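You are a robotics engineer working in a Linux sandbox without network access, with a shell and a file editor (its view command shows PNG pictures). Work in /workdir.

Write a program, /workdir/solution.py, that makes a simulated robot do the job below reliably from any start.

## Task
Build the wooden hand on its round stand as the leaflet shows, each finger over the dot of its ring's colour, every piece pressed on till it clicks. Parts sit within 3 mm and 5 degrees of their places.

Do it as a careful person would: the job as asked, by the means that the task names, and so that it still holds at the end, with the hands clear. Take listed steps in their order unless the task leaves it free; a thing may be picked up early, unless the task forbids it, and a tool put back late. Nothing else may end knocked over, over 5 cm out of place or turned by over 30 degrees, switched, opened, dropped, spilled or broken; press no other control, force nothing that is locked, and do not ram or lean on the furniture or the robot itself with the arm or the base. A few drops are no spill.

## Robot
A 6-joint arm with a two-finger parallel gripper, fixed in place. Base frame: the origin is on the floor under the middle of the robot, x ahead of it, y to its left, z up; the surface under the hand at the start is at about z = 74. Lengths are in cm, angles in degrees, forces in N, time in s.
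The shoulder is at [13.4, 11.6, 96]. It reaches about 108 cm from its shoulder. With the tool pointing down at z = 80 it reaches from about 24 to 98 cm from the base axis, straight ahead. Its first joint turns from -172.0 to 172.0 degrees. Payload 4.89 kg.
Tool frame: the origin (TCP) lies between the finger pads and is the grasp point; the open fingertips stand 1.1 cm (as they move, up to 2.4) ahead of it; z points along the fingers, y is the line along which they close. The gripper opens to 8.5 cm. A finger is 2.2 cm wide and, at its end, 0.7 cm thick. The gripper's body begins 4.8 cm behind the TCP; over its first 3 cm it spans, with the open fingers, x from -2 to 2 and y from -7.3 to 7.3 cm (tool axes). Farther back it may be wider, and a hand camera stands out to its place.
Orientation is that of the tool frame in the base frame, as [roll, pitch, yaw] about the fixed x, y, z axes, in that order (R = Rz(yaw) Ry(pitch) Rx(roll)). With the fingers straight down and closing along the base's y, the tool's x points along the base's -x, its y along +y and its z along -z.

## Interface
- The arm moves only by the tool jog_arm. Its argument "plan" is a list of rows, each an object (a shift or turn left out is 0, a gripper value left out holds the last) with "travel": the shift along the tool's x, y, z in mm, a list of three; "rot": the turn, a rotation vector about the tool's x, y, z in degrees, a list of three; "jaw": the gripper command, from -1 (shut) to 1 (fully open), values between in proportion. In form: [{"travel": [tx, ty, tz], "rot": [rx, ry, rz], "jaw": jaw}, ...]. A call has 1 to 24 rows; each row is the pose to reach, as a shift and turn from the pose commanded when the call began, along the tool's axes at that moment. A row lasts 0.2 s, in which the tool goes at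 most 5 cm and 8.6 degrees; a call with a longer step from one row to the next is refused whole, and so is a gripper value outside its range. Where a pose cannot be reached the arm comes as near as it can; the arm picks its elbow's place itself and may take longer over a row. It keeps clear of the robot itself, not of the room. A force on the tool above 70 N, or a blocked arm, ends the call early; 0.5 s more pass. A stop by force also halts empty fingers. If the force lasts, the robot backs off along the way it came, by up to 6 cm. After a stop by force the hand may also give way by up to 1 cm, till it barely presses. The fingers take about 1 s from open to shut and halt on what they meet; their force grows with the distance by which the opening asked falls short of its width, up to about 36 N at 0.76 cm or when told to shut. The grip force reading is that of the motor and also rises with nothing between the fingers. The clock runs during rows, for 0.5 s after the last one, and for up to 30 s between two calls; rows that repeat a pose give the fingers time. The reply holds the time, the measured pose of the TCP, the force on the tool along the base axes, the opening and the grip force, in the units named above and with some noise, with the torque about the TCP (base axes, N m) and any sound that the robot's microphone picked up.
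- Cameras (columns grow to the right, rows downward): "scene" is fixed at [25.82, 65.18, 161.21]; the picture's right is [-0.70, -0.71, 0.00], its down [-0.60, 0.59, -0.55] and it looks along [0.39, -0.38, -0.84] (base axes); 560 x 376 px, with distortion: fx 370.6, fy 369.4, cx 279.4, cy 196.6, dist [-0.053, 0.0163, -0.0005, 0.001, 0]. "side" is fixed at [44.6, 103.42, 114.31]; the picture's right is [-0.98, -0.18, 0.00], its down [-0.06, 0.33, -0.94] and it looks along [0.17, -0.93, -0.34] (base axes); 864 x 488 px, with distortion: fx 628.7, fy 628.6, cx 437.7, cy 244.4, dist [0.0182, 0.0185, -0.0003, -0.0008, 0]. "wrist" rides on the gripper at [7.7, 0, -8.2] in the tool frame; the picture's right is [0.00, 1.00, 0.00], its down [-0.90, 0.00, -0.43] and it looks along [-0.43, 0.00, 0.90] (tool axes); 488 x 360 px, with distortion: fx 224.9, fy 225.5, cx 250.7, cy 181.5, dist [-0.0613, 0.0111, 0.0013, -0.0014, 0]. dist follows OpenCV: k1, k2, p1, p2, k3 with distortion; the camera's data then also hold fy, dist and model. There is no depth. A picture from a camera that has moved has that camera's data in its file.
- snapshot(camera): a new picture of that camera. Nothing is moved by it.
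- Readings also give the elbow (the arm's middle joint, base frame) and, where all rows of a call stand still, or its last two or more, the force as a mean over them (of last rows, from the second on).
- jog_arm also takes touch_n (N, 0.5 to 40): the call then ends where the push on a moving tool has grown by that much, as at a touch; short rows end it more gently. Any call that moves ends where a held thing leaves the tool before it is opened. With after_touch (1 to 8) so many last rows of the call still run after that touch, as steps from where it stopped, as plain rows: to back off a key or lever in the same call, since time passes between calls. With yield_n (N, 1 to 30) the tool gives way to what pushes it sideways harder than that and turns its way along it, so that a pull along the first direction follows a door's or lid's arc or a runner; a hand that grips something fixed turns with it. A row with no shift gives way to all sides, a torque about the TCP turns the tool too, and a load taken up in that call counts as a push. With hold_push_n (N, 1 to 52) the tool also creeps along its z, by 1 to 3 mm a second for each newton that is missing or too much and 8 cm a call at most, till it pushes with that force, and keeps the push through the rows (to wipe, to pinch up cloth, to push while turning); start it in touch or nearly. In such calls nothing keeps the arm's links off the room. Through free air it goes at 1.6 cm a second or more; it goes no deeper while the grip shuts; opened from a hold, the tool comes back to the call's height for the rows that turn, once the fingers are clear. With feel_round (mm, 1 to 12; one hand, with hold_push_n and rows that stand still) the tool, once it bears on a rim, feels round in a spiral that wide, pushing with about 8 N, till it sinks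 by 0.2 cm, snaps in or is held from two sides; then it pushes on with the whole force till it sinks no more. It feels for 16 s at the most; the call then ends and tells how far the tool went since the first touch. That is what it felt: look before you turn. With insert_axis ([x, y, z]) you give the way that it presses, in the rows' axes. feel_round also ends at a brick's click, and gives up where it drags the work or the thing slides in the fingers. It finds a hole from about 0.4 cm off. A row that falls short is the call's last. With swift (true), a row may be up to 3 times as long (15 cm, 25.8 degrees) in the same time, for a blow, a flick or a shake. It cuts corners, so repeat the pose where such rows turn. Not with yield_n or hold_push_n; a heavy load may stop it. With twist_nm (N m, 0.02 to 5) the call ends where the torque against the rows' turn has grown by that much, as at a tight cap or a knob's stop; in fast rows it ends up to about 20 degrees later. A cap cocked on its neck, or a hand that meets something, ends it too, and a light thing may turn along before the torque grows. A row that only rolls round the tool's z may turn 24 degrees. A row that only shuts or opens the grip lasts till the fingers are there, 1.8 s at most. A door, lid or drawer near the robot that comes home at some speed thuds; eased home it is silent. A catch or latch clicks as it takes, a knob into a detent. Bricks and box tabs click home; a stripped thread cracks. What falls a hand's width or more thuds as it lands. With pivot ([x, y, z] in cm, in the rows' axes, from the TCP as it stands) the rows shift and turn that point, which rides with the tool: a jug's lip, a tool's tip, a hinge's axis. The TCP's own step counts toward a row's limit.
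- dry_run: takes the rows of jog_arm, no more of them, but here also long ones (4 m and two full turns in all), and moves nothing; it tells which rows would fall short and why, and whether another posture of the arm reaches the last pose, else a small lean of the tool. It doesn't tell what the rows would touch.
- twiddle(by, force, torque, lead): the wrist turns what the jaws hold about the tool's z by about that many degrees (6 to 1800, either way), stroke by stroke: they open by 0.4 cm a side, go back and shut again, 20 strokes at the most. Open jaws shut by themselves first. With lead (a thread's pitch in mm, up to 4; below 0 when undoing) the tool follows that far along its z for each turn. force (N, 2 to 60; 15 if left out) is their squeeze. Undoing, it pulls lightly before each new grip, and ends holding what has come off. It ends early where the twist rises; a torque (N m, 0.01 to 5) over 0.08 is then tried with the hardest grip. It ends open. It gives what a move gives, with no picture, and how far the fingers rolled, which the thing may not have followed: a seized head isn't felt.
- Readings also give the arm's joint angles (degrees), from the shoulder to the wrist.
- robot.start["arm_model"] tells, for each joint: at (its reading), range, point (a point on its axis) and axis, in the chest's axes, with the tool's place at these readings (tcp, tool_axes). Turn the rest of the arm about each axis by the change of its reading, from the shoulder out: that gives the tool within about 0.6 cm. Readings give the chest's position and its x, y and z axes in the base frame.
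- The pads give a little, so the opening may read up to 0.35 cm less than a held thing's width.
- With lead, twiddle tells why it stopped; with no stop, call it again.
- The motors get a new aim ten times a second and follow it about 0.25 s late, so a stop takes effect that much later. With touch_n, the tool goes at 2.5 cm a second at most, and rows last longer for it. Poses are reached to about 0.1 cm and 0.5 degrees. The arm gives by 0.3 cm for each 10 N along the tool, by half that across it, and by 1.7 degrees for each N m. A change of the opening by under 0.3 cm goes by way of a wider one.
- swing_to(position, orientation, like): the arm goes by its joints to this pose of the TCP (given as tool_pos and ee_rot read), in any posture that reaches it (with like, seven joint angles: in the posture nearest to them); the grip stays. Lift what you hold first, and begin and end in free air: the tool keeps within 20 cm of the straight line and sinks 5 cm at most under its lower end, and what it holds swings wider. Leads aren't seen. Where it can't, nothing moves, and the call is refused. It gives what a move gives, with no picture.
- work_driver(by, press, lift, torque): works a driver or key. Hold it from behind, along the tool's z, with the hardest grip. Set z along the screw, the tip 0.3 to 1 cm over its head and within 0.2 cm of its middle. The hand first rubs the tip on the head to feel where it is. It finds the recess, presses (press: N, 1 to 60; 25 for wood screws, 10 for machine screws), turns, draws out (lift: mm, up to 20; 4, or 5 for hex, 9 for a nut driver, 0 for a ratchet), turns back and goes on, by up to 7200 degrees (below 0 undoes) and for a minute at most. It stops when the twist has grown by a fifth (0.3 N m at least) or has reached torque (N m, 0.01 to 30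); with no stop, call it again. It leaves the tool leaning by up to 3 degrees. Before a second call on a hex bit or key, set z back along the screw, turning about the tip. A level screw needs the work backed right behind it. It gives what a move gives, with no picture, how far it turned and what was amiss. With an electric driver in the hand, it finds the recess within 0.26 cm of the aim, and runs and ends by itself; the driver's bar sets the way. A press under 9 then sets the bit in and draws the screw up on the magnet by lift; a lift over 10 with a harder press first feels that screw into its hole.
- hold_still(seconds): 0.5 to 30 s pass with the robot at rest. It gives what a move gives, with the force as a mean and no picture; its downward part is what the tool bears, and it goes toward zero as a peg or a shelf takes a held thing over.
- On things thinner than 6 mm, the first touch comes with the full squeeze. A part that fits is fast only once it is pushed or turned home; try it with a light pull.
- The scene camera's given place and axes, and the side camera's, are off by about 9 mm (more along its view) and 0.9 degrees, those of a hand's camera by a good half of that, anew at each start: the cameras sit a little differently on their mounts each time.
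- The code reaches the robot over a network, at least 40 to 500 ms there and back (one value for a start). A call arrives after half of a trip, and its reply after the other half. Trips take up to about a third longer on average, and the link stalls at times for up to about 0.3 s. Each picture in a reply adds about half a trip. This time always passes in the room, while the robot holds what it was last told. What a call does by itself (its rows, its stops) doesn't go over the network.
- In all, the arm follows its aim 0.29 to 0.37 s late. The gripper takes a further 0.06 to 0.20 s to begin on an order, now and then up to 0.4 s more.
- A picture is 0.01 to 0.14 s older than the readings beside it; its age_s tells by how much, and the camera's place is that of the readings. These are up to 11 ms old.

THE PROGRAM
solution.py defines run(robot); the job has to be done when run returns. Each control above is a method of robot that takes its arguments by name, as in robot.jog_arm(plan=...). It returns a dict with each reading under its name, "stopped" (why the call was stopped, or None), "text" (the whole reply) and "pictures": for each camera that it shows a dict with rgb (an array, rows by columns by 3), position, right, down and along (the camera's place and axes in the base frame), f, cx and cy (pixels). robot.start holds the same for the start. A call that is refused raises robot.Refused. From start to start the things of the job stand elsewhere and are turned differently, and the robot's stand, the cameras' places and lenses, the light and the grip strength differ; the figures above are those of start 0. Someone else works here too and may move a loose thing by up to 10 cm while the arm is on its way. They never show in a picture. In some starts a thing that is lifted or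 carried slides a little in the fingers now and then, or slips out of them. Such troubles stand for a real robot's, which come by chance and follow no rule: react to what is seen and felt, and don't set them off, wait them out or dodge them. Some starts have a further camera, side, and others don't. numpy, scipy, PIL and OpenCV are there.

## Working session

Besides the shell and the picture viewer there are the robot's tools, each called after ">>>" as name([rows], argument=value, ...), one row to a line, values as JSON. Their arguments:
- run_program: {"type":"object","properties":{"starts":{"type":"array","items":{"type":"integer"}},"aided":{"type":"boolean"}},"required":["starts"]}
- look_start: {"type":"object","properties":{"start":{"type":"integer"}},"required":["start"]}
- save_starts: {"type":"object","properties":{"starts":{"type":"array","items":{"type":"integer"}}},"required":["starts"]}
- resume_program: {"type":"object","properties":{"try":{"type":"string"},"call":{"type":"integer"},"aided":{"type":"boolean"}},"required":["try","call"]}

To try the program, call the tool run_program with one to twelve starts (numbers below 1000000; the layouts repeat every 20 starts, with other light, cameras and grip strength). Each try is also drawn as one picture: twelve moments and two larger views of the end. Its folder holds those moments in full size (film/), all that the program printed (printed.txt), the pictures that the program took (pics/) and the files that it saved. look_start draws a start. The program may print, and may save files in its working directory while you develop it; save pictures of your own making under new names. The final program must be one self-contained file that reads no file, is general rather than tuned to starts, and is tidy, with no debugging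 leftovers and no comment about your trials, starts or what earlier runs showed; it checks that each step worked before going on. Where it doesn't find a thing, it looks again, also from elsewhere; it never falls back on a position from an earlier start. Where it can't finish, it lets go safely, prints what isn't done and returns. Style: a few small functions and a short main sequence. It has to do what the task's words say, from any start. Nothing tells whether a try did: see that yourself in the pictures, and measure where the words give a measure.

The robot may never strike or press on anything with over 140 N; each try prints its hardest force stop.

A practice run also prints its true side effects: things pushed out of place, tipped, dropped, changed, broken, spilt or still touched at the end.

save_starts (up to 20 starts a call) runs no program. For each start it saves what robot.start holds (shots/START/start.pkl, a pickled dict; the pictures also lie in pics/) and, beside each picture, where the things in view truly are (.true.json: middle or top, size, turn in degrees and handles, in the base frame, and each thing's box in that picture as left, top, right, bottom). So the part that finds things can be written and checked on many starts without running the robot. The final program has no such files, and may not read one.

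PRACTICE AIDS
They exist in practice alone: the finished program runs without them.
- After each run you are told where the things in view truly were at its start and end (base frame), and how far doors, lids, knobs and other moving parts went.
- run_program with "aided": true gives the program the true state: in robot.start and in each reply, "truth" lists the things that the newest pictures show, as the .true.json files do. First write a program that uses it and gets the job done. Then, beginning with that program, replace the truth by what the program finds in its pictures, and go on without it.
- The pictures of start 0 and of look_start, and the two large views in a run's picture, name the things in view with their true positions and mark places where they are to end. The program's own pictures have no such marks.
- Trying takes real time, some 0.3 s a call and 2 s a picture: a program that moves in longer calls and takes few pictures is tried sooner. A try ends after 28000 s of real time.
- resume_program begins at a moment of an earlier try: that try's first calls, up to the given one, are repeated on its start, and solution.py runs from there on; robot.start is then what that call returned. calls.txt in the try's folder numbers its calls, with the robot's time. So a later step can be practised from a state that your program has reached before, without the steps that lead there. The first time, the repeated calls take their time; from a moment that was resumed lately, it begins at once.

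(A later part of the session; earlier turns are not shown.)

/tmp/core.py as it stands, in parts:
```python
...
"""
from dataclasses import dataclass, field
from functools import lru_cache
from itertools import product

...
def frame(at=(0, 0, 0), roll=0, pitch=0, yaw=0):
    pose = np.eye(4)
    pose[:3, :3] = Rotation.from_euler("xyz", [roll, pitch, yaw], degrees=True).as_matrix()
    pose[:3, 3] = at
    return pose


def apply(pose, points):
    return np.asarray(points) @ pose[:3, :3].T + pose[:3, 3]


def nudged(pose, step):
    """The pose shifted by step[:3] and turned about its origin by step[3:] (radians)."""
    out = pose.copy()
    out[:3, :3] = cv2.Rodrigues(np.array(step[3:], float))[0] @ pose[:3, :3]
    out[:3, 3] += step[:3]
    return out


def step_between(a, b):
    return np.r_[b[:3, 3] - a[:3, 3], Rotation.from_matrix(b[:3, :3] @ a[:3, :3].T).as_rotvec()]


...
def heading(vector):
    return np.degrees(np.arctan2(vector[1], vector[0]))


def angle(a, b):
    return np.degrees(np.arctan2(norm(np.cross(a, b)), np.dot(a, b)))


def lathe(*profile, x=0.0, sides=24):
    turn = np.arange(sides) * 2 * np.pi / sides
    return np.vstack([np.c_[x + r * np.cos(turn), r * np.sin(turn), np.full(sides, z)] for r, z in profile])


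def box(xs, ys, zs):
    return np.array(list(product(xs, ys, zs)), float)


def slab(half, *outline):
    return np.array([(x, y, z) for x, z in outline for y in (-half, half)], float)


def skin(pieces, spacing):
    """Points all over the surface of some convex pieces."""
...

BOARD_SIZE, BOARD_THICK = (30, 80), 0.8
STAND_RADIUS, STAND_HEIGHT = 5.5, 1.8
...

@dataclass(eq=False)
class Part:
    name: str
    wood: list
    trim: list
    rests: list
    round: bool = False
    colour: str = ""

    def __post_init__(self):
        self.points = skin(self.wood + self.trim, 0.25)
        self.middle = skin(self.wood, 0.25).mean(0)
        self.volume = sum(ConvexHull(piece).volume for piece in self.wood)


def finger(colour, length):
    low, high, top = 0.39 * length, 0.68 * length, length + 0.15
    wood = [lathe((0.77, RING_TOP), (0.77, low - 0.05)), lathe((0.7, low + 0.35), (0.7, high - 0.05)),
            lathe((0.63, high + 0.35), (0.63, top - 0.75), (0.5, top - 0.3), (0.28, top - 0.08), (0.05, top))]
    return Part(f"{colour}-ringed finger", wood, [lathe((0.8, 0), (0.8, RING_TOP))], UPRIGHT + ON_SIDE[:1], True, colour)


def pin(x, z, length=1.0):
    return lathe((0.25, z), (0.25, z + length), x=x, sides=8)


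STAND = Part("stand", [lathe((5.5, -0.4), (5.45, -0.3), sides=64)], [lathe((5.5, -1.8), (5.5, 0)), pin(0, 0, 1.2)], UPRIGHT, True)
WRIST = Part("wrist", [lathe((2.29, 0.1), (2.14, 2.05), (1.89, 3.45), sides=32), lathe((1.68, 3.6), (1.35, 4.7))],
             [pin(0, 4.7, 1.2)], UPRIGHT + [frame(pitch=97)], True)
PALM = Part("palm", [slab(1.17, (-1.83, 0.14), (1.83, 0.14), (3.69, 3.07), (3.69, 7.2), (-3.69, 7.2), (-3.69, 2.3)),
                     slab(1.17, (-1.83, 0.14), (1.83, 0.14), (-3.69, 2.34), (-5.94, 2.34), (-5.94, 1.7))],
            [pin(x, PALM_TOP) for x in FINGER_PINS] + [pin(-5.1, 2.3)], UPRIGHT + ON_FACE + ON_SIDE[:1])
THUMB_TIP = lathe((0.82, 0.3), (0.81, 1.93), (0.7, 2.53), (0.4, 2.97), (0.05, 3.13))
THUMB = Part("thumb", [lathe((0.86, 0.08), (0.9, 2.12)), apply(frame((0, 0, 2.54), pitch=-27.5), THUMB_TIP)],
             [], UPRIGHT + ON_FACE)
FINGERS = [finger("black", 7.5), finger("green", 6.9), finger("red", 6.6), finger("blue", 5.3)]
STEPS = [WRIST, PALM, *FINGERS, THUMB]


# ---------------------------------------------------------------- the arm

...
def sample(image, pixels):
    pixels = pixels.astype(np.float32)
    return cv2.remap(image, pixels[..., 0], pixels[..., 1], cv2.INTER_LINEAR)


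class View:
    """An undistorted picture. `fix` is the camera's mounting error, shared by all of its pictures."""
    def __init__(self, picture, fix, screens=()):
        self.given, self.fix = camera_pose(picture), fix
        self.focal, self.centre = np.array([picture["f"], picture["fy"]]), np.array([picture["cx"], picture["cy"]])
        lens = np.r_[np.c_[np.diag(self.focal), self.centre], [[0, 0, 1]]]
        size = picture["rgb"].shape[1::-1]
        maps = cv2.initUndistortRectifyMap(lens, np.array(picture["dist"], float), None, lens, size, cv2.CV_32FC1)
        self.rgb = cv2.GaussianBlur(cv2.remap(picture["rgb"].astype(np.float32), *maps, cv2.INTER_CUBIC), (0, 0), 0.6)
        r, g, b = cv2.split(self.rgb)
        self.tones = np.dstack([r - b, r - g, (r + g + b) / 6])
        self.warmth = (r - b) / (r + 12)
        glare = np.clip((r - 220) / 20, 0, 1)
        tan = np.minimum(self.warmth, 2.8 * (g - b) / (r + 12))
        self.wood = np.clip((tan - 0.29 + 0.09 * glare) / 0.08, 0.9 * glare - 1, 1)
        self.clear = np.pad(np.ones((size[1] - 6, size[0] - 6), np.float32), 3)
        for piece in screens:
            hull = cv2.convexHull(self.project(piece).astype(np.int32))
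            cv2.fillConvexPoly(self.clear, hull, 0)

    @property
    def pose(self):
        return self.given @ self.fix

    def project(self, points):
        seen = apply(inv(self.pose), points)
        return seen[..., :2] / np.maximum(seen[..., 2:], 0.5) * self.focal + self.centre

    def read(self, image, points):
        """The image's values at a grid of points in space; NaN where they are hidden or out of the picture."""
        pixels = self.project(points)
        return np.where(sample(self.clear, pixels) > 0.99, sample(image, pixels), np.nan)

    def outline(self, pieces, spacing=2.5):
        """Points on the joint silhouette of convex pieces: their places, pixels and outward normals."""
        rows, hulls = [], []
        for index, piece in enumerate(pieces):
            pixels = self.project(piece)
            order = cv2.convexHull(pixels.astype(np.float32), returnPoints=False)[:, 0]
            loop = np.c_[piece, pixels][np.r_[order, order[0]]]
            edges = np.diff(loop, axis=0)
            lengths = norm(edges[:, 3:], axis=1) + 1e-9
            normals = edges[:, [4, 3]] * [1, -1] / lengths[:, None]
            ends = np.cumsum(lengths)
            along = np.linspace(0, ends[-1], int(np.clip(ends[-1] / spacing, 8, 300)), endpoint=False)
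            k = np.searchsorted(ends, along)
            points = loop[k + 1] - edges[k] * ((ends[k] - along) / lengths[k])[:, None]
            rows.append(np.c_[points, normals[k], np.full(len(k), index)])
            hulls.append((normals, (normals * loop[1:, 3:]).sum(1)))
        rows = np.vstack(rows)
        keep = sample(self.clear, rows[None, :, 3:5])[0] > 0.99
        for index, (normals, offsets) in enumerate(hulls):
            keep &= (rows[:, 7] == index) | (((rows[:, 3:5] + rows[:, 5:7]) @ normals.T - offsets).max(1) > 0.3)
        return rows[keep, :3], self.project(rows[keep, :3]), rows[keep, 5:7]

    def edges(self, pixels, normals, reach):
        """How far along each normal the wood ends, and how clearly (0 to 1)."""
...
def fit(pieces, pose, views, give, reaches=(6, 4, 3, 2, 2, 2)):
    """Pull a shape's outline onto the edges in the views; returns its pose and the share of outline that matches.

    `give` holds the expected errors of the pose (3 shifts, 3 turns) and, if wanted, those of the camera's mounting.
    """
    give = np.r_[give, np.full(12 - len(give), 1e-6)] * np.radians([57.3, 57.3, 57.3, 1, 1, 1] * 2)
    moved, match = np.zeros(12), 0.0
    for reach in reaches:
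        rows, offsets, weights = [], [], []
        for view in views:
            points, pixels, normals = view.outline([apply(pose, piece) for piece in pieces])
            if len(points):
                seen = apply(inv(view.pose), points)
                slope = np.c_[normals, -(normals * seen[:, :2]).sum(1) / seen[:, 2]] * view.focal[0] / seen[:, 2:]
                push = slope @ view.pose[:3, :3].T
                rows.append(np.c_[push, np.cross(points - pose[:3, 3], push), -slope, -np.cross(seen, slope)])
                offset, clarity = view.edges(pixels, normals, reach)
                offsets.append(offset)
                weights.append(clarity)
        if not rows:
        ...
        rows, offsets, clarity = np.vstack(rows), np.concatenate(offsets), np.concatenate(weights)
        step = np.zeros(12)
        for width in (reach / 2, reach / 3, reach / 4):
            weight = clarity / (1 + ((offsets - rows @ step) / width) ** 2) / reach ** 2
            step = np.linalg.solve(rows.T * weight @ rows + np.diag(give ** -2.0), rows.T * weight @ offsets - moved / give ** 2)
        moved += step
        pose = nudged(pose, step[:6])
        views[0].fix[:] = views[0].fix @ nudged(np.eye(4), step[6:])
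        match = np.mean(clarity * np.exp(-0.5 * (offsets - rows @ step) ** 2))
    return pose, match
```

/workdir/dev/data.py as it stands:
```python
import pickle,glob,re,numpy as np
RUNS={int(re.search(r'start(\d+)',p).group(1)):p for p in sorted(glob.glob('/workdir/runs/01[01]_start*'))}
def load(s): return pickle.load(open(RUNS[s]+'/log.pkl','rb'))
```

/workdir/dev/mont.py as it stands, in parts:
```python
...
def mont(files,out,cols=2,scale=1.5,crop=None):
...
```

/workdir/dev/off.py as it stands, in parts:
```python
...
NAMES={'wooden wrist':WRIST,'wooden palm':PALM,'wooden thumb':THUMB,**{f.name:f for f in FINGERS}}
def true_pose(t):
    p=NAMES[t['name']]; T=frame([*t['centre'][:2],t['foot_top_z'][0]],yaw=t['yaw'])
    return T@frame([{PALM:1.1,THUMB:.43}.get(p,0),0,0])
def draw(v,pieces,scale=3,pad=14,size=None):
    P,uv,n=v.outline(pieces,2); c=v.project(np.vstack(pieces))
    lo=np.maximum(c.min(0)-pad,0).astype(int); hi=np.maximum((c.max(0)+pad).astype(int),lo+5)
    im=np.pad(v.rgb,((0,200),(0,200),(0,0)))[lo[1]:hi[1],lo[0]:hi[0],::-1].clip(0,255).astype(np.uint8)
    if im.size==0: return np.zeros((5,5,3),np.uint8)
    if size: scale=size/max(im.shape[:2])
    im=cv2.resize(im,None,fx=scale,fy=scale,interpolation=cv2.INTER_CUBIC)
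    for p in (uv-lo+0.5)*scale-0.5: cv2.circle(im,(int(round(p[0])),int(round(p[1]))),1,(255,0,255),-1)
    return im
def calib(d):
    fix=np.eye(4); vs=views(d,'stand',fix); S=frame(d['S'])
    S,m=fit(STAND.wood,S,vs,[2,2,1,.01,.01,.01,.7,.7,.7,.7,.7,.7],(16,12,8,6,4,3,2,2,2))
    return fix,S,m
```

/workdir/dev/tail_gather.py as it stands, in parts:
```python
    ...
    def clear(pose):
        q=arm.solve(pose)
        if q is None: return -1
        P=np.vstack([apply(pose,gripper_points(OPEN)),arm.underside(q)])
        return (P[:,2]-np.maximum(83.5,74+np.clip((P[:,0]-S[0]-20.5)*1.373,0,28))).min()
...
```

View /workdir/v/a.png

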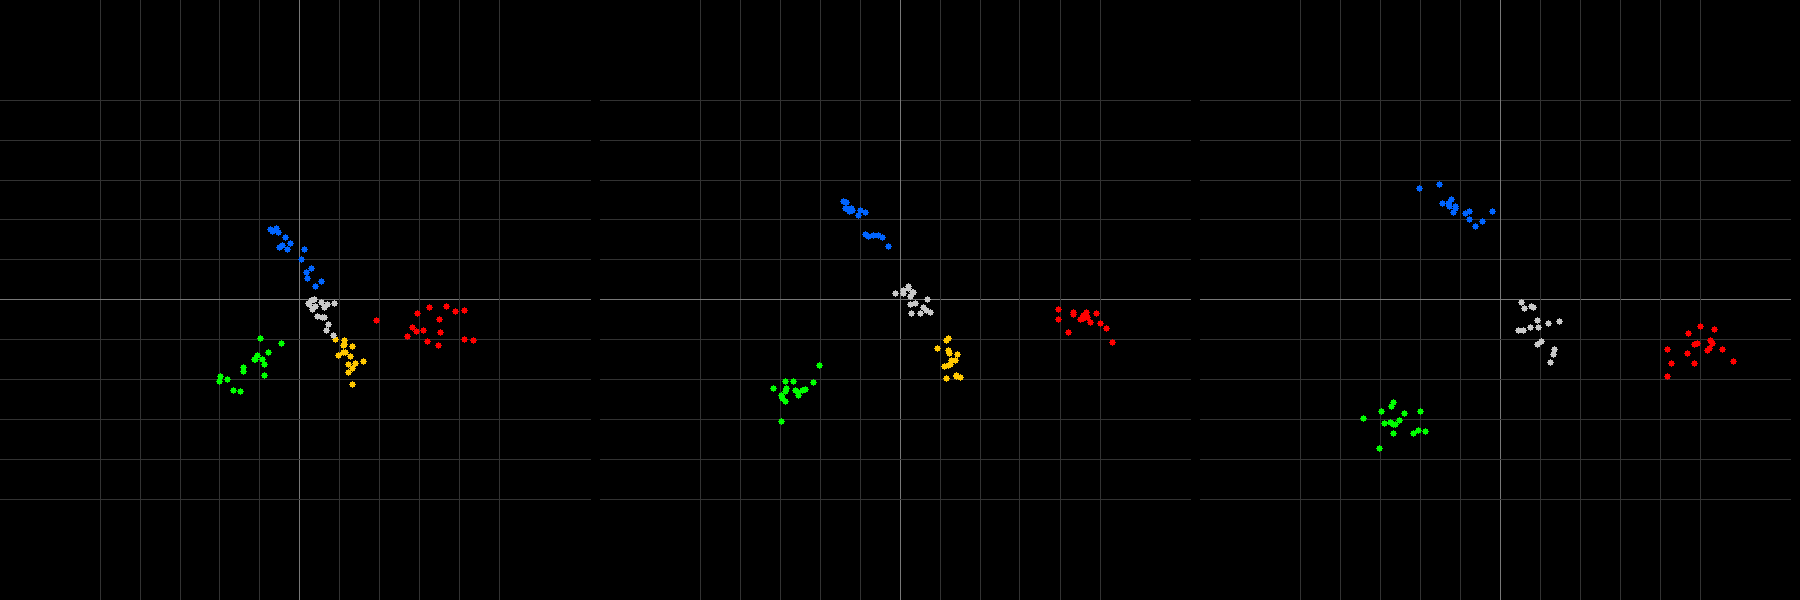

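```bash
cd /workdir && python3 - <<'EOF'
s=open('src/b_parts.py').read()
a=s.index('@dataclass')
s=s[:a]+'''@dataclass
class Hold:
    """Where the pads meet a part, the line they close along, and the tool's leans about that line."""
    contact: tuple
    width: float
    yaw: float
    depths: tuple
    tilts: tuple = (0, 15, -15, 30, -30, -45, -60, -70)
    seating_tilts: tuple = ()


@dataclass(eq=False)
class Part:
    """Convex pieces of wood and of trim (rings, pins), the ways it can rest and the ways to hold it."""
    name: str
    wood: list
    trim: list
    rests: list = ()
    holds: list = ()
    round: bool = False
    colour: str = "wood"

    def __post_init__(self):
        self.points = skin(self.wood + self.trim, 0.25)
        self.middle = skin(self.wood, 0.25).mean(0)


def pin(x, z, length=1.0):
    return lathe((0.25, z), (0.25, z + length), x=x, sides=8)


def finger(colour, length):
    low, high, top = 0.39 * length, 0.68 * length, length + 0.15
    wood = [lathe((0.77, RING_TOP), (0.77, low - 0.05)), lathe((0.7, low + 0.35), (0.7, high - 0.05)),
            lathe((0.63, high + 0.35), (0.63, top - 0.75), (0.5, top - 0.3), (0.28, top - 0.08), (0.05, top))]
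    hold = Hold((0, 0, 3), 1.5, 0, (1.3, 1.8, 2.05, 2.25, 2.45), seating_tilts=(0,))
    return Part(f"{colour}-ringed finger", wood, [lathe((0.8, 0), (0.8, RING_TOP))],
                UPRIGHT + ON_SIDE, [hold], True, colour)


STAND = Part("stand", [lathe((5.5, -0.4), (5.45, -0.3), sides=64)], [lathe((5.5, -1.8), (5.5, 0)), pin(0, 0, 1.2)])
WRIST = Part("wrist", [lathe((2.29, 0.1), (2.14, 2.05), (1.89, 3.45), sides=32), lathe((1.68, 3.6), (1.35, 4.7))],
             [pin(0, WRIST_TOP, 1.2)], UPRIGHT + [frame(pitch=97)],
             [Hold((0, 0, 1.8), 4.4, 0, (1.0, 1.7), seating_tilts=(0, 15, -15))], True)
PALM = Part("palm", [slab(1.17, (-1.83, 0.14), (1.83, 0.14), (3.69, 3.07), (3.69, 7.2), (-3.69, 7.2), (-3.69, 2.3)),
                     slab(1.17, (-1.83, 0.14), (1.83, 0.14), (-3.69, 2.34), (-5.94, 2.34), (-5.94, 1.7))],
            [pin(x, PALM_TOP) for x in FINGER_PINS] + [pin(*THUMB_PIN)], UPRIGHT + ON_FACE + ON_SIDE,
            [Hold((0, 0, 4.2), 2.4, yaw, (1.2,), seating_tilts=(0, 15, -15)) for yaw in (0, 180)]
            + [Hold((0, 0, 5.2), 7.4, yaw, (0.7, 1.0, 1.3), (-45, -60, -70, -90)) for yaw in (90, -90)])
THUMB_TIP = lathe((0.82, 0.3), (0.81, 1.93), (0.7, 2.53), (0.4, 2.97), (0.05, 3.13))
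THUMB = Part("thumb", [lathe((0.86, 0.08), (0.9, 2.12)), apply(frame((0, 0, 2.54), pitch=-27.5), THUMB_TIP)],
             [], UPRIGHT + ON_FACE,
             [Hold((-0.5, 0, 2.3), 1.75, 0, (1.3,), (20, 10, 0, -15, -30, -60), (20, 10)),
              Hold((-0.5, 0, 2.3), 1.75, 180, (1.3,), (-35, -15, 0, 15, 30, -60), (-35,))]
             + [Hold((0, 0, 1.3), 1.75, yaw, (1.8, 2.0, 2.2, 2.4), (-55, -62, -90)) for yaw in (90, -90)])
FINGERS = [finger("black", 7.5), finger("green", 6.9), finger("red", 6.6), finger("blue", 5.3)]
LEAFLET_ORDER = [WRIST, PALM, *FINGERS, THUMB]


'''
a=s.index('BOARD_SIZE'); b=s.index('@dataclass')
s=s[:a]+'''TABLE_HEIGHT, BOARD_SIZE, BOARD_THICK = 74, np.array([30, 80]), 0.8
STAND_RADIUS, STAND_HEIGHT, WRIST_TOP, RING_TOP = 5.5, 1.8, 4.7, 1.08
PALM_TOP, FINGER_PINS, THUMB_PIN, DOT_HEIGHT = 7.2, (-2.85, -0.95, 0.95, 2.85), (-5.1, 2.3), 6.25
TINTS = {"red": (0.75, -0.12), "green": (-0.42, -0.42), "blue": (-0.12, 0.35), "black": (0.1, -0.06),
         "wood": (0.25, -0.3)}  # log(red / green), log(blue / green)
UPRIGHT, ON_SIDE, ON_FACE = [frame()], [frame(pitch=90)], [frame(roll=90), frame(roll=-90)]


'''+s[b:]
s=s.replace("hold = Hold((0, 0, 3), 1.5, 0, (1.3, 1.8, 2.05, 2.25, 2.45), seating_tilts=(0,))","hold = Hold((0, 0, 3), 1.5, 0, (1.3, 1.8, 2.05, 2.25, 2.45), seating_tilts=(0,))")
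s=s.replace("tilts: tuple = (0, 15, -15, 30, -30, -45, -60, -70)","tilts: tuple = (0, 15, -15, 30, -30, -45, -60, -70, -90)")
open('src/b_parts.py','w').write(s)

s=open('src/a_geo.py').read()
s=s.replace("from dataclasses import dataclass, field\n","from copy import copy\nfrom dataclasses import dataclass\n").replace("from itertools import product","from itertools import permutations, product")
s=s.replace('''def nudged(''','''def placed(pose, pieces):
    return [apply(pose, piece) for piece in pieces]


def nudged(''')
open('src/a_geo.py','w').write(s)

s=open('src/d_vision.py').read()
a=s.index('        self.clear = '); b=s.index('    @property')
s=s[:a]+'''        self.yellowness = (g - b) / np.maximum(r - b, 10)
        self.clear = np.pad(np.ones((size[1] - 6, size[0] - 6), np.float32), 3) * ~self.covered(screens)

'''+s[b:]
s=s.replace('''    def read(self, image''','''    def covered(self, pieces):
        mask = np.zeros(self.wood.shape, np.uint8)
        for piece in pieces:
            cv2.fillConvexPoly(mask, cv2.convexHull(self.project(piece).round().astype(np.int32)), 1)
        return mask > 0

    def apart_from(self, stand, pieces=()):
        """This view with the stand's redder wood taken as background and some other pieces blanked out."""
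        view, disc = copy(self), self.covered(placed(stand, STAND.trim[:1]))
        bare = disc & (self.wood > 0.5) & (self.clear > 0)
        if bare.any():
            paler = (self.yellowness - np.percentile(self.yellowness[bare], 25) - 0.06) / 0.03
            near = ndimage.binary_dilation(disc, iterations=2)
            view.wood = np.where(near, np.clip(paler, -1, self.wood), self.wood).astype(np.float32)
        view.clear = self.clear * ~self.covered(pieces)
        return view

    def read(self, image''')
s=s.replace('''        """Points on the joint silhouette of convex pieces: their places, pixels and outward normals."""''','''        """The joint silhouette of convex pieces: points, their pixels, outward normals, and the share in sight."""''')
s=s.replace('''        keep = sample(self.clear, rows[None, :, 3:5])[0] > 0.99
        for index, (normals, offsets) in enumerate(hulls):
            keep &= (rows[:, 7] == index) | (((rows[:, 3:5] + rows[:, 5:7]) @ normals.T - offsets).max(1) > 0.3)
        return rows[keep, :3], self.project(rows[keep, :3]), rows[keep, 5:7]
''','''        for index, (normals, offsets) in enumerate(hulls):
            rows = rows[(rows[:, 7] == index) | (((rows[:, 3:5] + rows[:, 5:7]) @ normals.T - offsets).max(1) > 0.3)]
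        shown = sample(self.clear, rows[None, :, 3:5])[0] > 0.99
        return rows[shown, :3], self.project(rows[shown, :3]), rows[shown, 5:7], shown.mean()
''')
s=s.replace('''        rows, offsets, weights = [], [], []
        for view in views:
            points, pixels, normals = view.outline([apply(pose, piece) for piece in pieces])
''','''        rows, offsets, weights, shown = [], [], [], 0
        for view in views:
            points, pixels, normals, share = view.outline(placed(pose, pieces))
            shown += share
''')
s=s.replace("match = np.mean(clarity * np.exp(-0.5 * (offsets - rows @ step) ** 2))","match = np.mean(clarity * np.exp(-0.5 * (offsets - rows @ step) ** 2)) * min(1, 4 * shown / len(views))")
s+='''def tint_errors(views, pose, points, normals):
    """How far the colour at some points of a surface is from each known tint."""
    points, normals, colours = apply(pose, points), normals @ pose[:3, :3].T, [np.full((1, 3), 128.0)]
    for view in views:
        sight = view.pose[:3, 3] - points
        facing = (sight * normals).sum(1) > 0.3 * norm(sight, axis=1) * norm(normals, axis=1)
        shown = facing & np.isfinite(view.read(view.wood, points[None])[0])
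        colours.append(sample(view.rgb, view.project(points[None]))[0][shown])
    r, g, b = np.log(np.median(np.vstack(colours), axis=0).clip(0) + 10)
    return {name: norm(np.subtract((r - g, b - g), tint)) for name, tint in TINTS.items()}


def fit_loose(part, pose, views):
    """A free part's pose near a guess, and how well its outline and its ring's colour agree with the views."""
    pose, match = fit(part.wood, pose, views, [1, 1, 0.5, 10, 10, 20], (8, 6, 4, 3, 2, 2))
    if part in FINGERS:
        ring = lathe((0.8, 0.5), (0.8, 0.65))
        errors = tint_errors(views, pose, ring, ring * [1, 1, 0])
        match *= max(0.4, 1 - 2 * (errors[part.colour] - min(errors.values())))
    return pose, match


def read_dots(views, palm):
    """The finger pin that belongs to each ring colour."""
    errors = []
    for x in FINGER_PINS:
        dot = box((x - 0.1, x + 0.1), (-1.2, 1.2), (DOT_HEIGHT - 0.1, DOT_HEIGHT + 0.1))
        errors.append(tint_errors(views, palm, dot, dot * [0, 1, 0]))
    orders = permutations(part.colour for part in FINGERS)
    order = min(orders, key=lambda colours: sum(error[colour] for error, colour in zip(errors, colours)))
    return dict(zip(order, FINGER_PINS)), sum(error[colour] for error, colour in zip(errors, order))


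'''
open('src/d_vision.py','w').write(s)
EOF
cat > src/e_site.py <<'EOF'
# ---------------------------------------------------------------- the table and what is on it

VOXEL = 0.4


class Site:
    """The board (at table height, x towards the leaflet), the hand (top of the stand) and the loose parts."""

    def __init__(self, board):
        self.board, self.hand = board, board @ frame((0, 0, BOARD_THICK + STAND_HEIGHT), yaw=-90)
        self.built, self.loose, self.pins = [], {}, {}
        self.clutter = np.empty((0, 3))

    def seat(self, part):
        """A part's place in the hand's frame."""
        if part in FINGERS:
            return frame((self.pins[part.colour], 0, WRIST_TOP + PALM_TOP))
        if part is THUMB:
            return frame((THUMB_PIN[0], 0, WRIST_TOP + THUMB_PIN[1]))
        return frame((0, 0, WRIST_TOP if part is PALM else 0))

    def hand_pieces(self, parts):
        return [piece for part in parts for piece in placed(self.seat(part), part.wood)]

    def hand_points(self):
        return np.vstack([apply(self.hand @ self.seat(part), part.points) for part in [STAND, *self.built]])

    def ground(self, points):
        """The height of the table, the board or the stand under each point."""
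        on_board = (abs(apply(inv(self.board), points)[..., :2]) < BOARD_SIZE / 2).all(-1)
        on_stand = norm(points[..., :2] - self.hand[:2, 3], axis=-1) < STAND_RADIUS
        return np.where(on_stand, self.hand[2, 3], self.board[2, 3] + BOARD_THICK * on_board)

    def terrain(self, margin, skip=None, hand=True, ceiling=0):
        """A function that gives the least headroom of some points over the things here, widened by a margin."""
        points = [apply(pose, part.points) for part, pose in self.loose.items() if part is not skip]
        points = np.vstack(points + [self.clutter] + [self.hand_points()] * hand)

        def cells(where):
            return tuple(((where[:, :2] - self.board[:2, 3]) * 4 + 320).astype(int).clip(0, 639).T)

        tops = np.full((640, 640), self.board[2, 3] + ceiling, np.float32)
        np.maximum.at(tops, cells(points), points[:, 2])
        tops = cv2.dilate(tops, cv2.getStructuringElement(cv2.MORPH_ELLIPSE, (2 * round(4 * margin) + 1,) * 2))

        def headroom(where):
            behind = apply(inv(self.board), where)[:, 0] - BOARD_SIZE[0] / 2
            leaflet = self.board[2, 3] + np.clip((behind - 1) * 1.4, 0, 28)
            return (where[:, 2] - np.max([tops[cells(where)], self.ground(where), leaflet], axis=0)).min()

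        return headroom


def plan_grid(height):
    xs, ys = np.arange(15, 125, 0.25), np.arange(-70, 110, 0.25)
    return box(xs, ys, [height]).reshape(len(xs), len(ys), 3)


def average(layers):
    return np.nansum(layers, 0) / np.maximum(np.isfinite(layers).sum(0), 1)


def find_board(views, table):
    """The pose of the largest blue patch on the table, and whether it is the whole board."""
    grid = plan_grid(table + BOARD_THICK)
    blue = average([view.read(np.clip(-0.4 - 20 * view.warmth, -1, 1), grid) for view in views]) > 0.1
    patches, count = ndimage.label(cv2.morphologyEx(blue.astype(np.uint8), cv2.MORPH_OPEN, np.ones((9, 9))))
    if not count:
        return None, False
    patch = grid[patches == 1 + np.bincount(patches.ravel())[1:].argmax()]
    middle, size, yaw = cv2.minAreaRect(patch[:, :2].astype(np.float32))
    yaw = (yaw + 90 * (size[0] > size[1]) + 90) % 180 - 90
    return frame((*middle, table), yaw=yaw), abs(np.sort(size) - BOARD_SIZE).max() < 4


def find_stand(site, views):
    """The hand's pose moved to the round patch of wood that is on or by the board."""
    grid = plan_grid(site.hand[2, 3] - 0.3)
    wood = average([view.read(view.wood, grid) for view in views]).astype(np.float32)
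    radius = np.hypot(*np.mgrid[-30:31, -30:31]) / 4
    disc, rim = radius < STAND_RADIUS - 0.4, abs(radius - STAND_RADIUS - 1.2) < 0.7
    likeness = cv2.filter2D(wood, -1, disc / disc.sum() - rim / rim.sum())
    likeness[(abs(apply(inv(site.board), grid)[..., :2]) > BOARD_SIZE / 2 + 2).any(-1)] = -2
    hand = site.hand.copy()
    hand[:2, 3] = grid.reshape(-1, 3)[likeness.argmax(), :2]
    return hand


def carve(site, views, middle, extent):
    """Voxels over the ground around a point, and which of them look like wood in nearly every view."""
    ticks = [np.arange(-half, half, VOXEL) for half in extent] + [np.arange(VOXEL / 2, 10, VOXEL)]
    grid = box(*ticks).reshape(*map(len, ticks), 3) + [*middle[:2], 0]
    grid[..., 2] += site.ground(grid[:, :, :1])
    votes = np.array([view.read(view.wood, grid.reshape(len(grid), -1, 3)) for view in views])
    ayes, noes = (np.nansum((sign * votes).clip(0, 1), 0).reshape(grid.shape[:3]) for sign in (1, -1))
    before_leaflet = apply(inv(site.board), grid)[..., 0] < BOARD_SIZE[0] / 2 + 6
    return grid, (ayes >= 1.5) & (noes < 0.25 * ayes) & before_leaflet


@lru_cache
def templates(part):
    """For each way that a part can rest: its pose over a foot voxel, and the voxels in it and just beside it."""
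    found = []
    for rest, yaw in product(part.rests, range(0, 360, 20)):
        if yaw and part.round and rest is UPRIGHT[0]:
            continue
        pose = frame(yaw=yaw) @ rest
        pose[:3, 3] -= [*apply(pose, part.middle * [0, 0, 1])[:2], apply(pose, part.points)[:, 2].min()]
        solid = np.zeros((48, 48, 25), bool)
        solid[tuple((apply(pose, skin(part.wood, 0.3)) / VOXEL + [24.5, 24.5, 0]).astype(int).clip(0, [47, 47, 24]).T)] = True
        gap = ndimage.distance_transform_edt(~ndimage.binary_fill_holes(solid))
        inside, beside = np.argwhere(solid) - [24, 24, 0], np.argwhere((gap > 1) & (gap < 2.5)) - [24, 24, 0]
        found.append((pose, *(cells[::len(cells) // 100 + 1] for cells in (inside, beside))))
    return found


def guesses(part, grid, solid, count=10):
    """The resting poses of a part that agree best with the wooden voxels."""
    padded, feet = np.pad(solid, ((24, 24), (24, 24), (0, 0))), np.argwhere(solid[..., :7].any(2))
    strides, ranked = np.array(padded.strides), []
    starts = (feet + 24) @ strides[:2]
    for pose, inside, beside in templates(part):
        filled, crowded = (padded.ravel()[starts[:, None] + cells @ strides].mean(1) for cells in (inside, beside))
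        merit = filled - crowded
        while len(merit) and merit.max() > 0.2:
            foot = feet[merit.argmax()]
            ranked.append((merit.max(), nudged(pose, [*(grid[(*foot, 0)] - [0, 0, VOXEL / 2]), 0, 0, 0])))
            merit[norm(feet - foot, axis=1) < 8] = 0
    return [pose for _, pose in sorted(ranked, key=lambda guess: -guess[0])[:count]]


def recognise(site, views, middle, extent):
    """The loose parts in an area, as {part: pose}, and the wood there that none of them explains."""
    views = [view.apart_from(site.hand, placed(site.hand, site.hand_pieces(site.built))) for view in views]
    grid, solid = carve(site, views, middle, extent)
    taken, found, fits = site.hand_points(), {}, []
    solid[solid] = cKDTree(taken).query(grid[solid])[0] > 0.5
    for part in [part for part in LEAFLET_ORDER if part not in site.built]:
        known = [site.loose[part]] if part in site.loose else []
        fits += [(part, *fit_loose(part, pose, views)) for pose in known + guesses(part, grid, solid)]
    for part, pose, match in sorted(fits, key=lambda entry: -entry[2]):
        points = apply(pose, part.points)
        if match > 0.35 and part not in found and np.mean(cKDTree(taken).query(points)[0] < 0.25) < 0.3:
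            found[part], taken = pose, np.vstack([taken, points])
            DEBUG.append((part, match))
    standing = np.cumprod(ndimage.binary_dilation(solid, iterations=2), axis=2) > 0
    rest = grid[solid & standing]
    return found, rest[cKDTree(taken).query(rest)[0] > 1.5]


DEBUG = []
EOF
cd dev; sed -i 's/P,uv,n=v.outline(pieces,2)/P,uv,n,_=v.outline(pieces,2)/' off.py; cat > t_rec.py <<'EOF'
from off import *
import core
C=pickle.load(open('/tmp/cal.pkl','rb'))
for s in ([int(a) for a in sys.argv[1:]] or RUNS):
    d=load(s); fix,S=C[s]; Bt=np.array(d['truth']['wooden hand drawing board']['centre']); t=time.time()
    sc=View(d['log'][0]['pic'],np.eye(4)); out=f'{s}:'
    for vs in ([sc],views(d,'over',np.eye(4)),views(d,'over',fix)+views(d,'survey',fix)):
        B,ok=find_board(vs,74); out+=f' {(B[:2,3]-Bt[:2]).round(1)} {heading(B[:3,0]):.1f} {ok}'
    site=Site(B); site.hand=find_stand(site,views(d,'over',np.eye(4))); out+=f' stand {(site.hand[:2,3]-S[:2,3]).round(1)}'
    site.hand[:3,3]=S[:3,3]; site.board[2,3]=S[2,3]-2.6; core.DEBUG.clear()
    found,cl=recognise(site,vs,apply(B,[-10,0,0]),(30,48)); out+=f' clutter {len(cl)} t{time.time()-t:.0f}\n    '
    for n,p in NAMES.items():
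        if p not in found: out+=f' **{p.name[:5]} MISSING**'; continue
        e=step_between(true_pose(d['truth'][n]),found[p]); e[:3]-=S[:3,3]-[*d['truth']['round hand stand']['centre'][:2],76.6]
        a=angle(found[p][:3,2],[0,0,1]) if p.round else np.degrees(norm(e[3:]))
        out+=f' {p.name[:5]} {norm(e[:3]):.2f}/{a:.0f}/{dict(core.DEBUG)[p]:.2f}'
    print(out)
EOF
time python3 t_rec.py
```

```text
0: [-0.1 -0.6] 0.0 True [-0.3 -0.3] 0.0 True [-0.2 -0. ] 0.0 True stand [-0.2 -0.3] clutter 335 t18
     wrist 5.63/15/0.96 palm 0.22/1/0.85 thumb 0.22/13/0.87 black 0.08/0/0.95 green 0.10/0/0.95 red-r 0.14/0/0.91 blue- 0.10/1/0.95
15: [-0.3  4. ] 0.7 True [0.5 0.8] 0.0 True [-0.4 -0.2] 0.0 True stand [0.8 0.8] clutter 331 t10
     wrist 0.21/2/0.71 palm 0.20/1/0.73 thumb 0.40/6/0.80 **black MISSING** green 0.16/0/0.84 red-r 0.20/1/0.86 blue- 0.32/4/0.53
19: [1.1 3.2] 0.0 True [ 0.  -0.1] -0.2 True [0.1 0. ] 0.0 True stand [-0.  -0.2] clutter 490 t10
     wrist 0.14/0/0.82 palm 0.20/0/0.87 thumb 0.08/3/0.83 black 0.11/0/0.85 green 0.06/0/0.85 red-r 0.10/1/0.78 blue- 0.13/1/0.94
4: [-0.4 -3.6] 0.0 True [0.2 0.9] 0.0 True [-0.   0.4] 0.0 True stand [0.2 0.2] clutter 70 t12
     wrist 0.12/2/0.87 palm 0.10/1/0.84 thumb 2.94/91/0.69 black 0.12/1/0.91 green 0.06/0/0.94 red-r 0.15/0/0.87 blue- 0.12/1/0.91
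1: [ 2.5 -6. ] 0.3 False [-0.1 -0.3] 0.3 True [-0.2 -0. ] 0.0 True stand [-0.2 -0.3] clutter 670 t11
     wrist 0.21/1/0.90 palm 0.17/1/0.81 thumb 0.24/3/0.91 black 0.18/0/0.88 green 0.11/1/0.83 **red-r MISSING** blue- 0.09/0/0.89
10: [-0.9 -1.3] -0.2 True [ 0.4 -0.3] 0.0 True [-0.2 -0.1] 0.0 True stand [ 0.6 -0.2] clutter 887 t11
     wrist 0.19/2/0.82 palm 0.26/0/0.82 thumb 0.29/4/0.75 black 0.16/0/0.81 green 0.13/0/0.86 red-r 0.21/0/0.80 blue- 0.20/1/0.60
18: [1.2 2.2] 0.7 True [0.1 0.1] 0.3 True [0. 0.] 0.0 True stand [-0. -0.] clutter 1309 t10
     wrist 0.06/1/0.95 palm 0.10/1/0.87 thumb 0.12/2/0.95 black 0.05/0/0.95 green 0.04/0/0.93 red-r 0.11/0/0.92 blue- 0.07/1/0.91
42: [ 1.2 18.5] 0.0 False [-0.4  0.1] 0.4 True [-0.1  0.1] 0.3 True stand [-0.5 -0. ] clutter 6 t11
     wrist 0.26/1/0.82 palm 0.16/2/0.79 thumb 0.17/6/0.79 black 0.20/1/0.72 green 0.08/0/0.96 red-r 0.14/0/0.89 blue- 0.28/1/0.78
43: [2.1 3.1] 0.0 False [-0.3  0.1] 0.0 True [-0.1  0.1] 0.0 True stand [-0.2 -0.1] clutter 57 t12
     wrist 0.01/1/0.95 palm 0.04/1/0.91 thumb 0.10/2/0.95 black 0.08/0/0.96 green 0.04/0/0.95 red-r 0.07/0/0.92 blue- 0.10/1/0.95
45: [1.5 2.8] 0.5 True [-0.2 -0.6] 0.0 True [-0.3 -0.3] 0.0 True stand [-0.2 -0.5] clutter 92 t10
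     wrist 0.12/1/0.76 palm 0.14/0/0.75 thumb 0.17/3/0.77 black 0.10/0/0.84 green 0.06/0/0.80 red-r 0.16/1/0.81 **blue- MISSING**
46: [ 2.9 -0.6] 0.0 True [-0.6  0. ] 0.0 True [-0.3 -0.1] -0.3 True stand [-0.4  0. ] clutter 150 t11
     wrist 0.12/1/0.80 palm 0.28/1/0.76 thumb 0.17/5/0.85 black 0.15/1/0.85 green 0.09/0/0.84 red-r 0.17/0/0.81 blue- 0.16/1/0.44
47: [-1.6  2.6] -1.1 True [0.5 0.8] 0.4 True [-0.   0.2] 0.0 True stand [0.5 0.7] clutter 1210 t9
     wrist 0.15/2/0.80 palm 0.32/2/0.67 thumb 0.16/3/0.79 black 0.17/1/0.84 green 0.16/0/0.83 red-r 0.21/1/0.77 blue- 0.16/0/0.87
48: [ 2.2 -0.9] 1.1 True [0.  0.4] 0.0 True [-0.1  0.1] 0.0 True stand [0. 0.] clutter 6 t10
     wrist 0.27/2/0.82 palm 0.20/0/0.82 thumb 0.17/19/0.79 black 0.19/0/0.76 green 0.10/0/0.90 red-r 0.14/0/0.68 blue- 0.20/1/0.75
51: [-0.1 -1.4] -1.1 False [ 0.2 -0.4] 0.5 True [-0.1  0.1] 0.3 True stand [ 0.3 -0.2] clutter 40 t11
     wrist 0.22/0/0.88 palm 0.27/1/0.83 thumb 0.11/10/0.88 black 0.15/0/0.86 green 0.07/0/0.93 red-r 0.12/1/0.93 blue- 0.09/1/0.77
53: [-0.9  4.9] 0.0 False [-0.7  1.6] -1.0 True [0.  0.2] 0.0 True stand [-0.5  1. ] clutter 690 t12
     wrist 0.08/1/0.86 palm 0.23/0/0.76 thumb 0.09/6/0.84 black 0.10/1/0.90 green 0.12/0/0.89 red-r 0.22/0/0.86 blue- 0.22/2/0.82
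56: [-3.3  1.9] -0.5 True [-0.9 -0. ] -0.2 True [-0.1  0.1] 0.0 True stand [-0.9 -0.2] clutter 1592 t11
     wrist 0.05/2/0.79 palm 0.21/0/0.85 thumb 0.15/7/0.88 black 0.08/0/0.88 green 0.10/0/0.87 red-r 0.20/1/0.84 blue- 0.07/1/0.65
real	3m1.936s
user	2m52.355s
sys	0m9.064s
```

```bash
cd /workdir/dev; cat > t_dbg.py <<'EOF'
from off import *
import core
C=pickle.load(open('/tmp/cal.pkl','rb')); ims=[]
for s,n in ((15,'black-ringed finger'),(1,'red-ringed finger'),(45,'blue-ringed finger'),(46,'blue-ringed finger')):
    d=load(s); fix,S=C[s]; vs=views(d,'over',fix)+views(d,'survey',fix); B,ok=find_board(vs,74); site=Site(B); site.hand[:3,3]=S[:3,3]; site.board[2,3]=S[2,3]-2.6
    p=NAMES[n]; T=true_pose(d['truth'][n]); vs=[v.apart_from(site.hand) for v in vs]
    grid,solid=carve(site,vs,T[:3,3],(3,3)); print(s,'solid per layer',solid.sum((0,1)),'fit',fit_loose(p,T,vs)[1],[ (step_between(T,g)[:3].round(1),round(fit_loose(p,g,vs)[1],2)) for g in guesses(p,grid,solid,2)])
    for v in vs:
        a=draw(v,placed(T,p.wood),size=130,pad=8); w=copy(v); w.rgb=np.dstack([(v.wood+1)*127]*3)*[1,1,1]*(0.5+0.5*v.clear[...,None]); ims+=[a,draw(w,placed(T,p.wood),size=130,pad=8)]
mont(ims,'v/a.png',14,1)
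EOF
python3 t_dbg.py
```

```text
15 solid per layer [ 6  9  9  9  9  9 10  9  9  8  7  7  7  8  7  6  4  0  0  0  0  0  0  0
  0] fit 0.7330387004724852 [(array([-0.2,  0.2,  0.1]), np.float64(0.73))]
1 solid per layer [ 4  6 11 10  9 10 10 10 11 11 11  9  5  5  4  3  1  0  0  0  0  0  0  0
  0] fit 0.834513699430653 [(array([-0.2, -0.2,  0. ]), np.float64(0.84))]
45 solid per layer [ 0  3  6 11 10 10 10 10  9  7  6  6  3  0  0  0  0  0  0  0  0  0  0  0
  0] fit 0.808731942515454 [(array([-0.2, -0.2, -0. ]), np.float64(0.81))]
46 solid per layer [ 0  5  9 10 11 12 12 12 12 11 10  7  1  0  0  0  0  0  0  0  0  0  0  0
  0] fit 0.5215538362425736 [(array([-0.2, -0.2,  0. ]), np.float64(0.4))]
```

View /workdir/v/a.png

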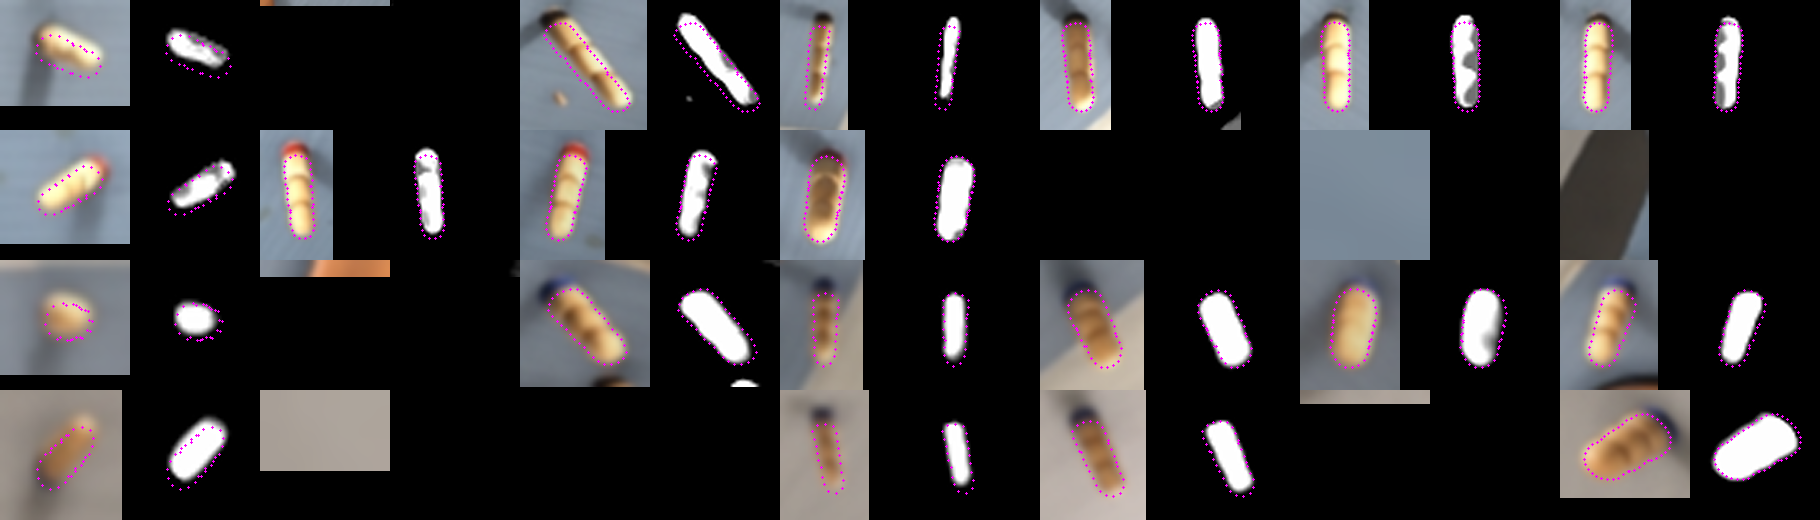

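```bash
cd /workdir; python3 - <<'EOF'
s=open('src/e_site.py').read()
s=s.replace('''    padded, feet = np.pad(solid, ((24, 24), (24, 24), (0, 0))), np.argwhere(solid[..., :7].any(2))
    strides, ranked = np.array(padded.strides), []
''','''    lean, feet = np.pad(solid, ((24, 24), (24, 24), (0, 0))), np.argwhere(solid[..., :7].any(2))
    full, strides, ranked = ndimage.binary_dilation(lean), np.array(lean.strides), []
''')
s=s.replace('''        filled, crowded = (padded.ravel()[starts[:, None] + cells @ strides].mean(1) for cells in (inside, beside))
        merit = filled - crowded
''','''        merit = full.ravel()[starts[:, None] + inside @ strides].mean(1) - lean.ravel()[starts[:, None] + beside @ strides].mean(1)
''').replace("merit.max() > 0.2","merit.max() > 0.3").replace("count=10","count=12")
open('src/e_site.py','w').write(s)
EOF
cd dev; cat > t_cal.py <<'EOF'
from off import *
D={s:load(s) for s in RUNS}
for mode in ('stand','stand+over','stand+over+survey'):
  for off in (0,):
    E={p:[] for p in NAMES.values()}; H=[]; C={}; Z=[]
    for s,d in D.items():
        fix,S,m=calib(d)
        vs=sum((views(d,t,fix) for t in mode.split('+')),[]); S,m=fit(STAND.wood,S,vs,[2,2,1,.01,.01,.01,.7,.7,.7,.7,.7,.7],(4,3,2,2,2)); C[s]=(fix,S)
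        tr=np.array(d['truth']['round hand stand']['centre']); H.append(step_between(np.eye(4),fix)*[1,1,1,57,57,57]); Z.append(S[:3,3]-[*tr[:2],76.6])
        for n,p in NAMES.items():
            vs=views(d,n,fix)
            if not vs or d['truth'][n]['tilt']>5: continue
            T0=true_pose(d['truth'][n]); T,m=fit(p.wood,T0,vs,[1,1,1,5,5,10 if not p.round else .01])
            e=step_between(T0,T); e[:3]-=Z[-1]; E[p].append(np.r_[e*[1,1,1,57,57,57],m])
    print(mode,'he mean',np.mean(H,0).round(2),'sd',np.std(H,0).round(2),'stand',np.mean(Z,0).round(2),np.std(Z,0).round(2))
    for p,e in E.items():
        if e: print('   ',p.name[:5],np.mean(e,0).round(2),np.std(e,0).round(2))
pickle.dump(C,open('/tmp/cal.pkl','wb'))
EOF
python3 t_cal.py
```

```text
stand he mean [-0.09  0.13  0.14  0.38  0.05  0.16] sd [0.29 0.34 0.68 0.38 0.33 0.27] stand [-0.03  0.    0.06] [0.04 0.05 0.02]
    wrist [-0.   -0.    0.02 -0.    0.31 -0.    0.91] [0.02 0.02 0.04 0.19 0.16 0.   0.07]
    palm [ 0.01  0.   -0.    0.05  0.18  0.1   0.85] [0.04 0.04 0.06 0.21 0.21 0.29 0.03]
    thumb [ 0.01 -0.03  0.02  0.17  0.22  0.04  0.91] [0.06 0.04 0.05 0.27 0.38 0.74 0.05]
    black [-0.   -0.01  0.04  0.05  0.16 -0.    0.92] [0.02 0.02 0.06 0.05 0.1  0.   0.03]
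    red-r [-0.01  0.01  0.04  0.09  0.11 -0.    0.9 ] [0.02 0.02 0.06 0.11 0.08 0.   0.04]
    blue- [ 0.01 -0.01  0.01  0.13  0.04 -0.    0.93] [0.02 0.03 0.05 0.11 0.21 0.   0.06]
stand+over he mean [-0.06 -0.04  0.17 -0.03 -0.03  0.16] sd [0.29 0.35 0.67 0.26 0.37 0.26] stand [-0.03  0.    0.05] [0.04 0.05 0.03]
    wrist [0.   0.   0.   0.02 0.17 0.   0.91] [0.02 0.02 0.03 0.16 0.15 0.   0.08]
    palm [ 0.02  0.01 -0.06  0.02  0.    0.06  0.85] [0.05 0.04 0.03 0.2  0.18 0.23 0.02]
    thumb [ 0.02 -0.02 -0.01  0.17  0.06  0.02  0.91] [0.06 0.04 0.04 0.27 0.37 0.72 0.04]
    black [-0.   -0.01 -0.02  0.03  0.08 -0.    0.93] [0.02 0.01 0.03 0.07 0.08 0.   0.03]
    red-r [-0.    0.01 -0.03  0.01  0.03  0.    0.91] [0.02 0.01 0.04 0.13 0.08 0.   0.04]
    blue- [ 0.01 -0.01 -0.02  0.16 -0.07  0.    0.93] [0.02 0.02 0.04 0.11 0.21 0.   0.05]
stand+over+survey he mean [-0.05 -0.05  0.14 -0.04 -0.05  0.07] sd [0.28 0.35 0.67 0.25 0.36 0.34] stand [-0.03  0.    0.06] [0.04 0.05 0.02]
    wrist [ 0.   -0.    0.   -0.04  0.18  0.    0.91] [0.03 0.02 0.03 0.19 0.15 0.   0.08]
    palm [ 0.02  0.   -0.05  0.    0.    0.14  0.86] [0.04 0.04 0.03 0.18 0.18 0.22 0.02]
    thumb [ 0.01 -0.03 -0.01  0.12  0.05 -0.02  0.91] [0.06 0.04 0.04 0.34 0.4  0.75 0.04]
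    black [-0.   -0.01 -0.02 -0.03  0.04 -0.    0.93] [0.01 0.01 0.03 0.07 0.07 0.   0.03]
    red-r [-0.    0.01 -0.02 -0.05  0.04 -0.    0.91] [0.02 0.01 0.04 0.09 0.08 0.   0.04]
    blue- [ 0.01 -0.01 -0.02  0.08 -0.08  0.    0.93] [0.02 0.03 0.03 0.11 0.21 0.   0.05]
```

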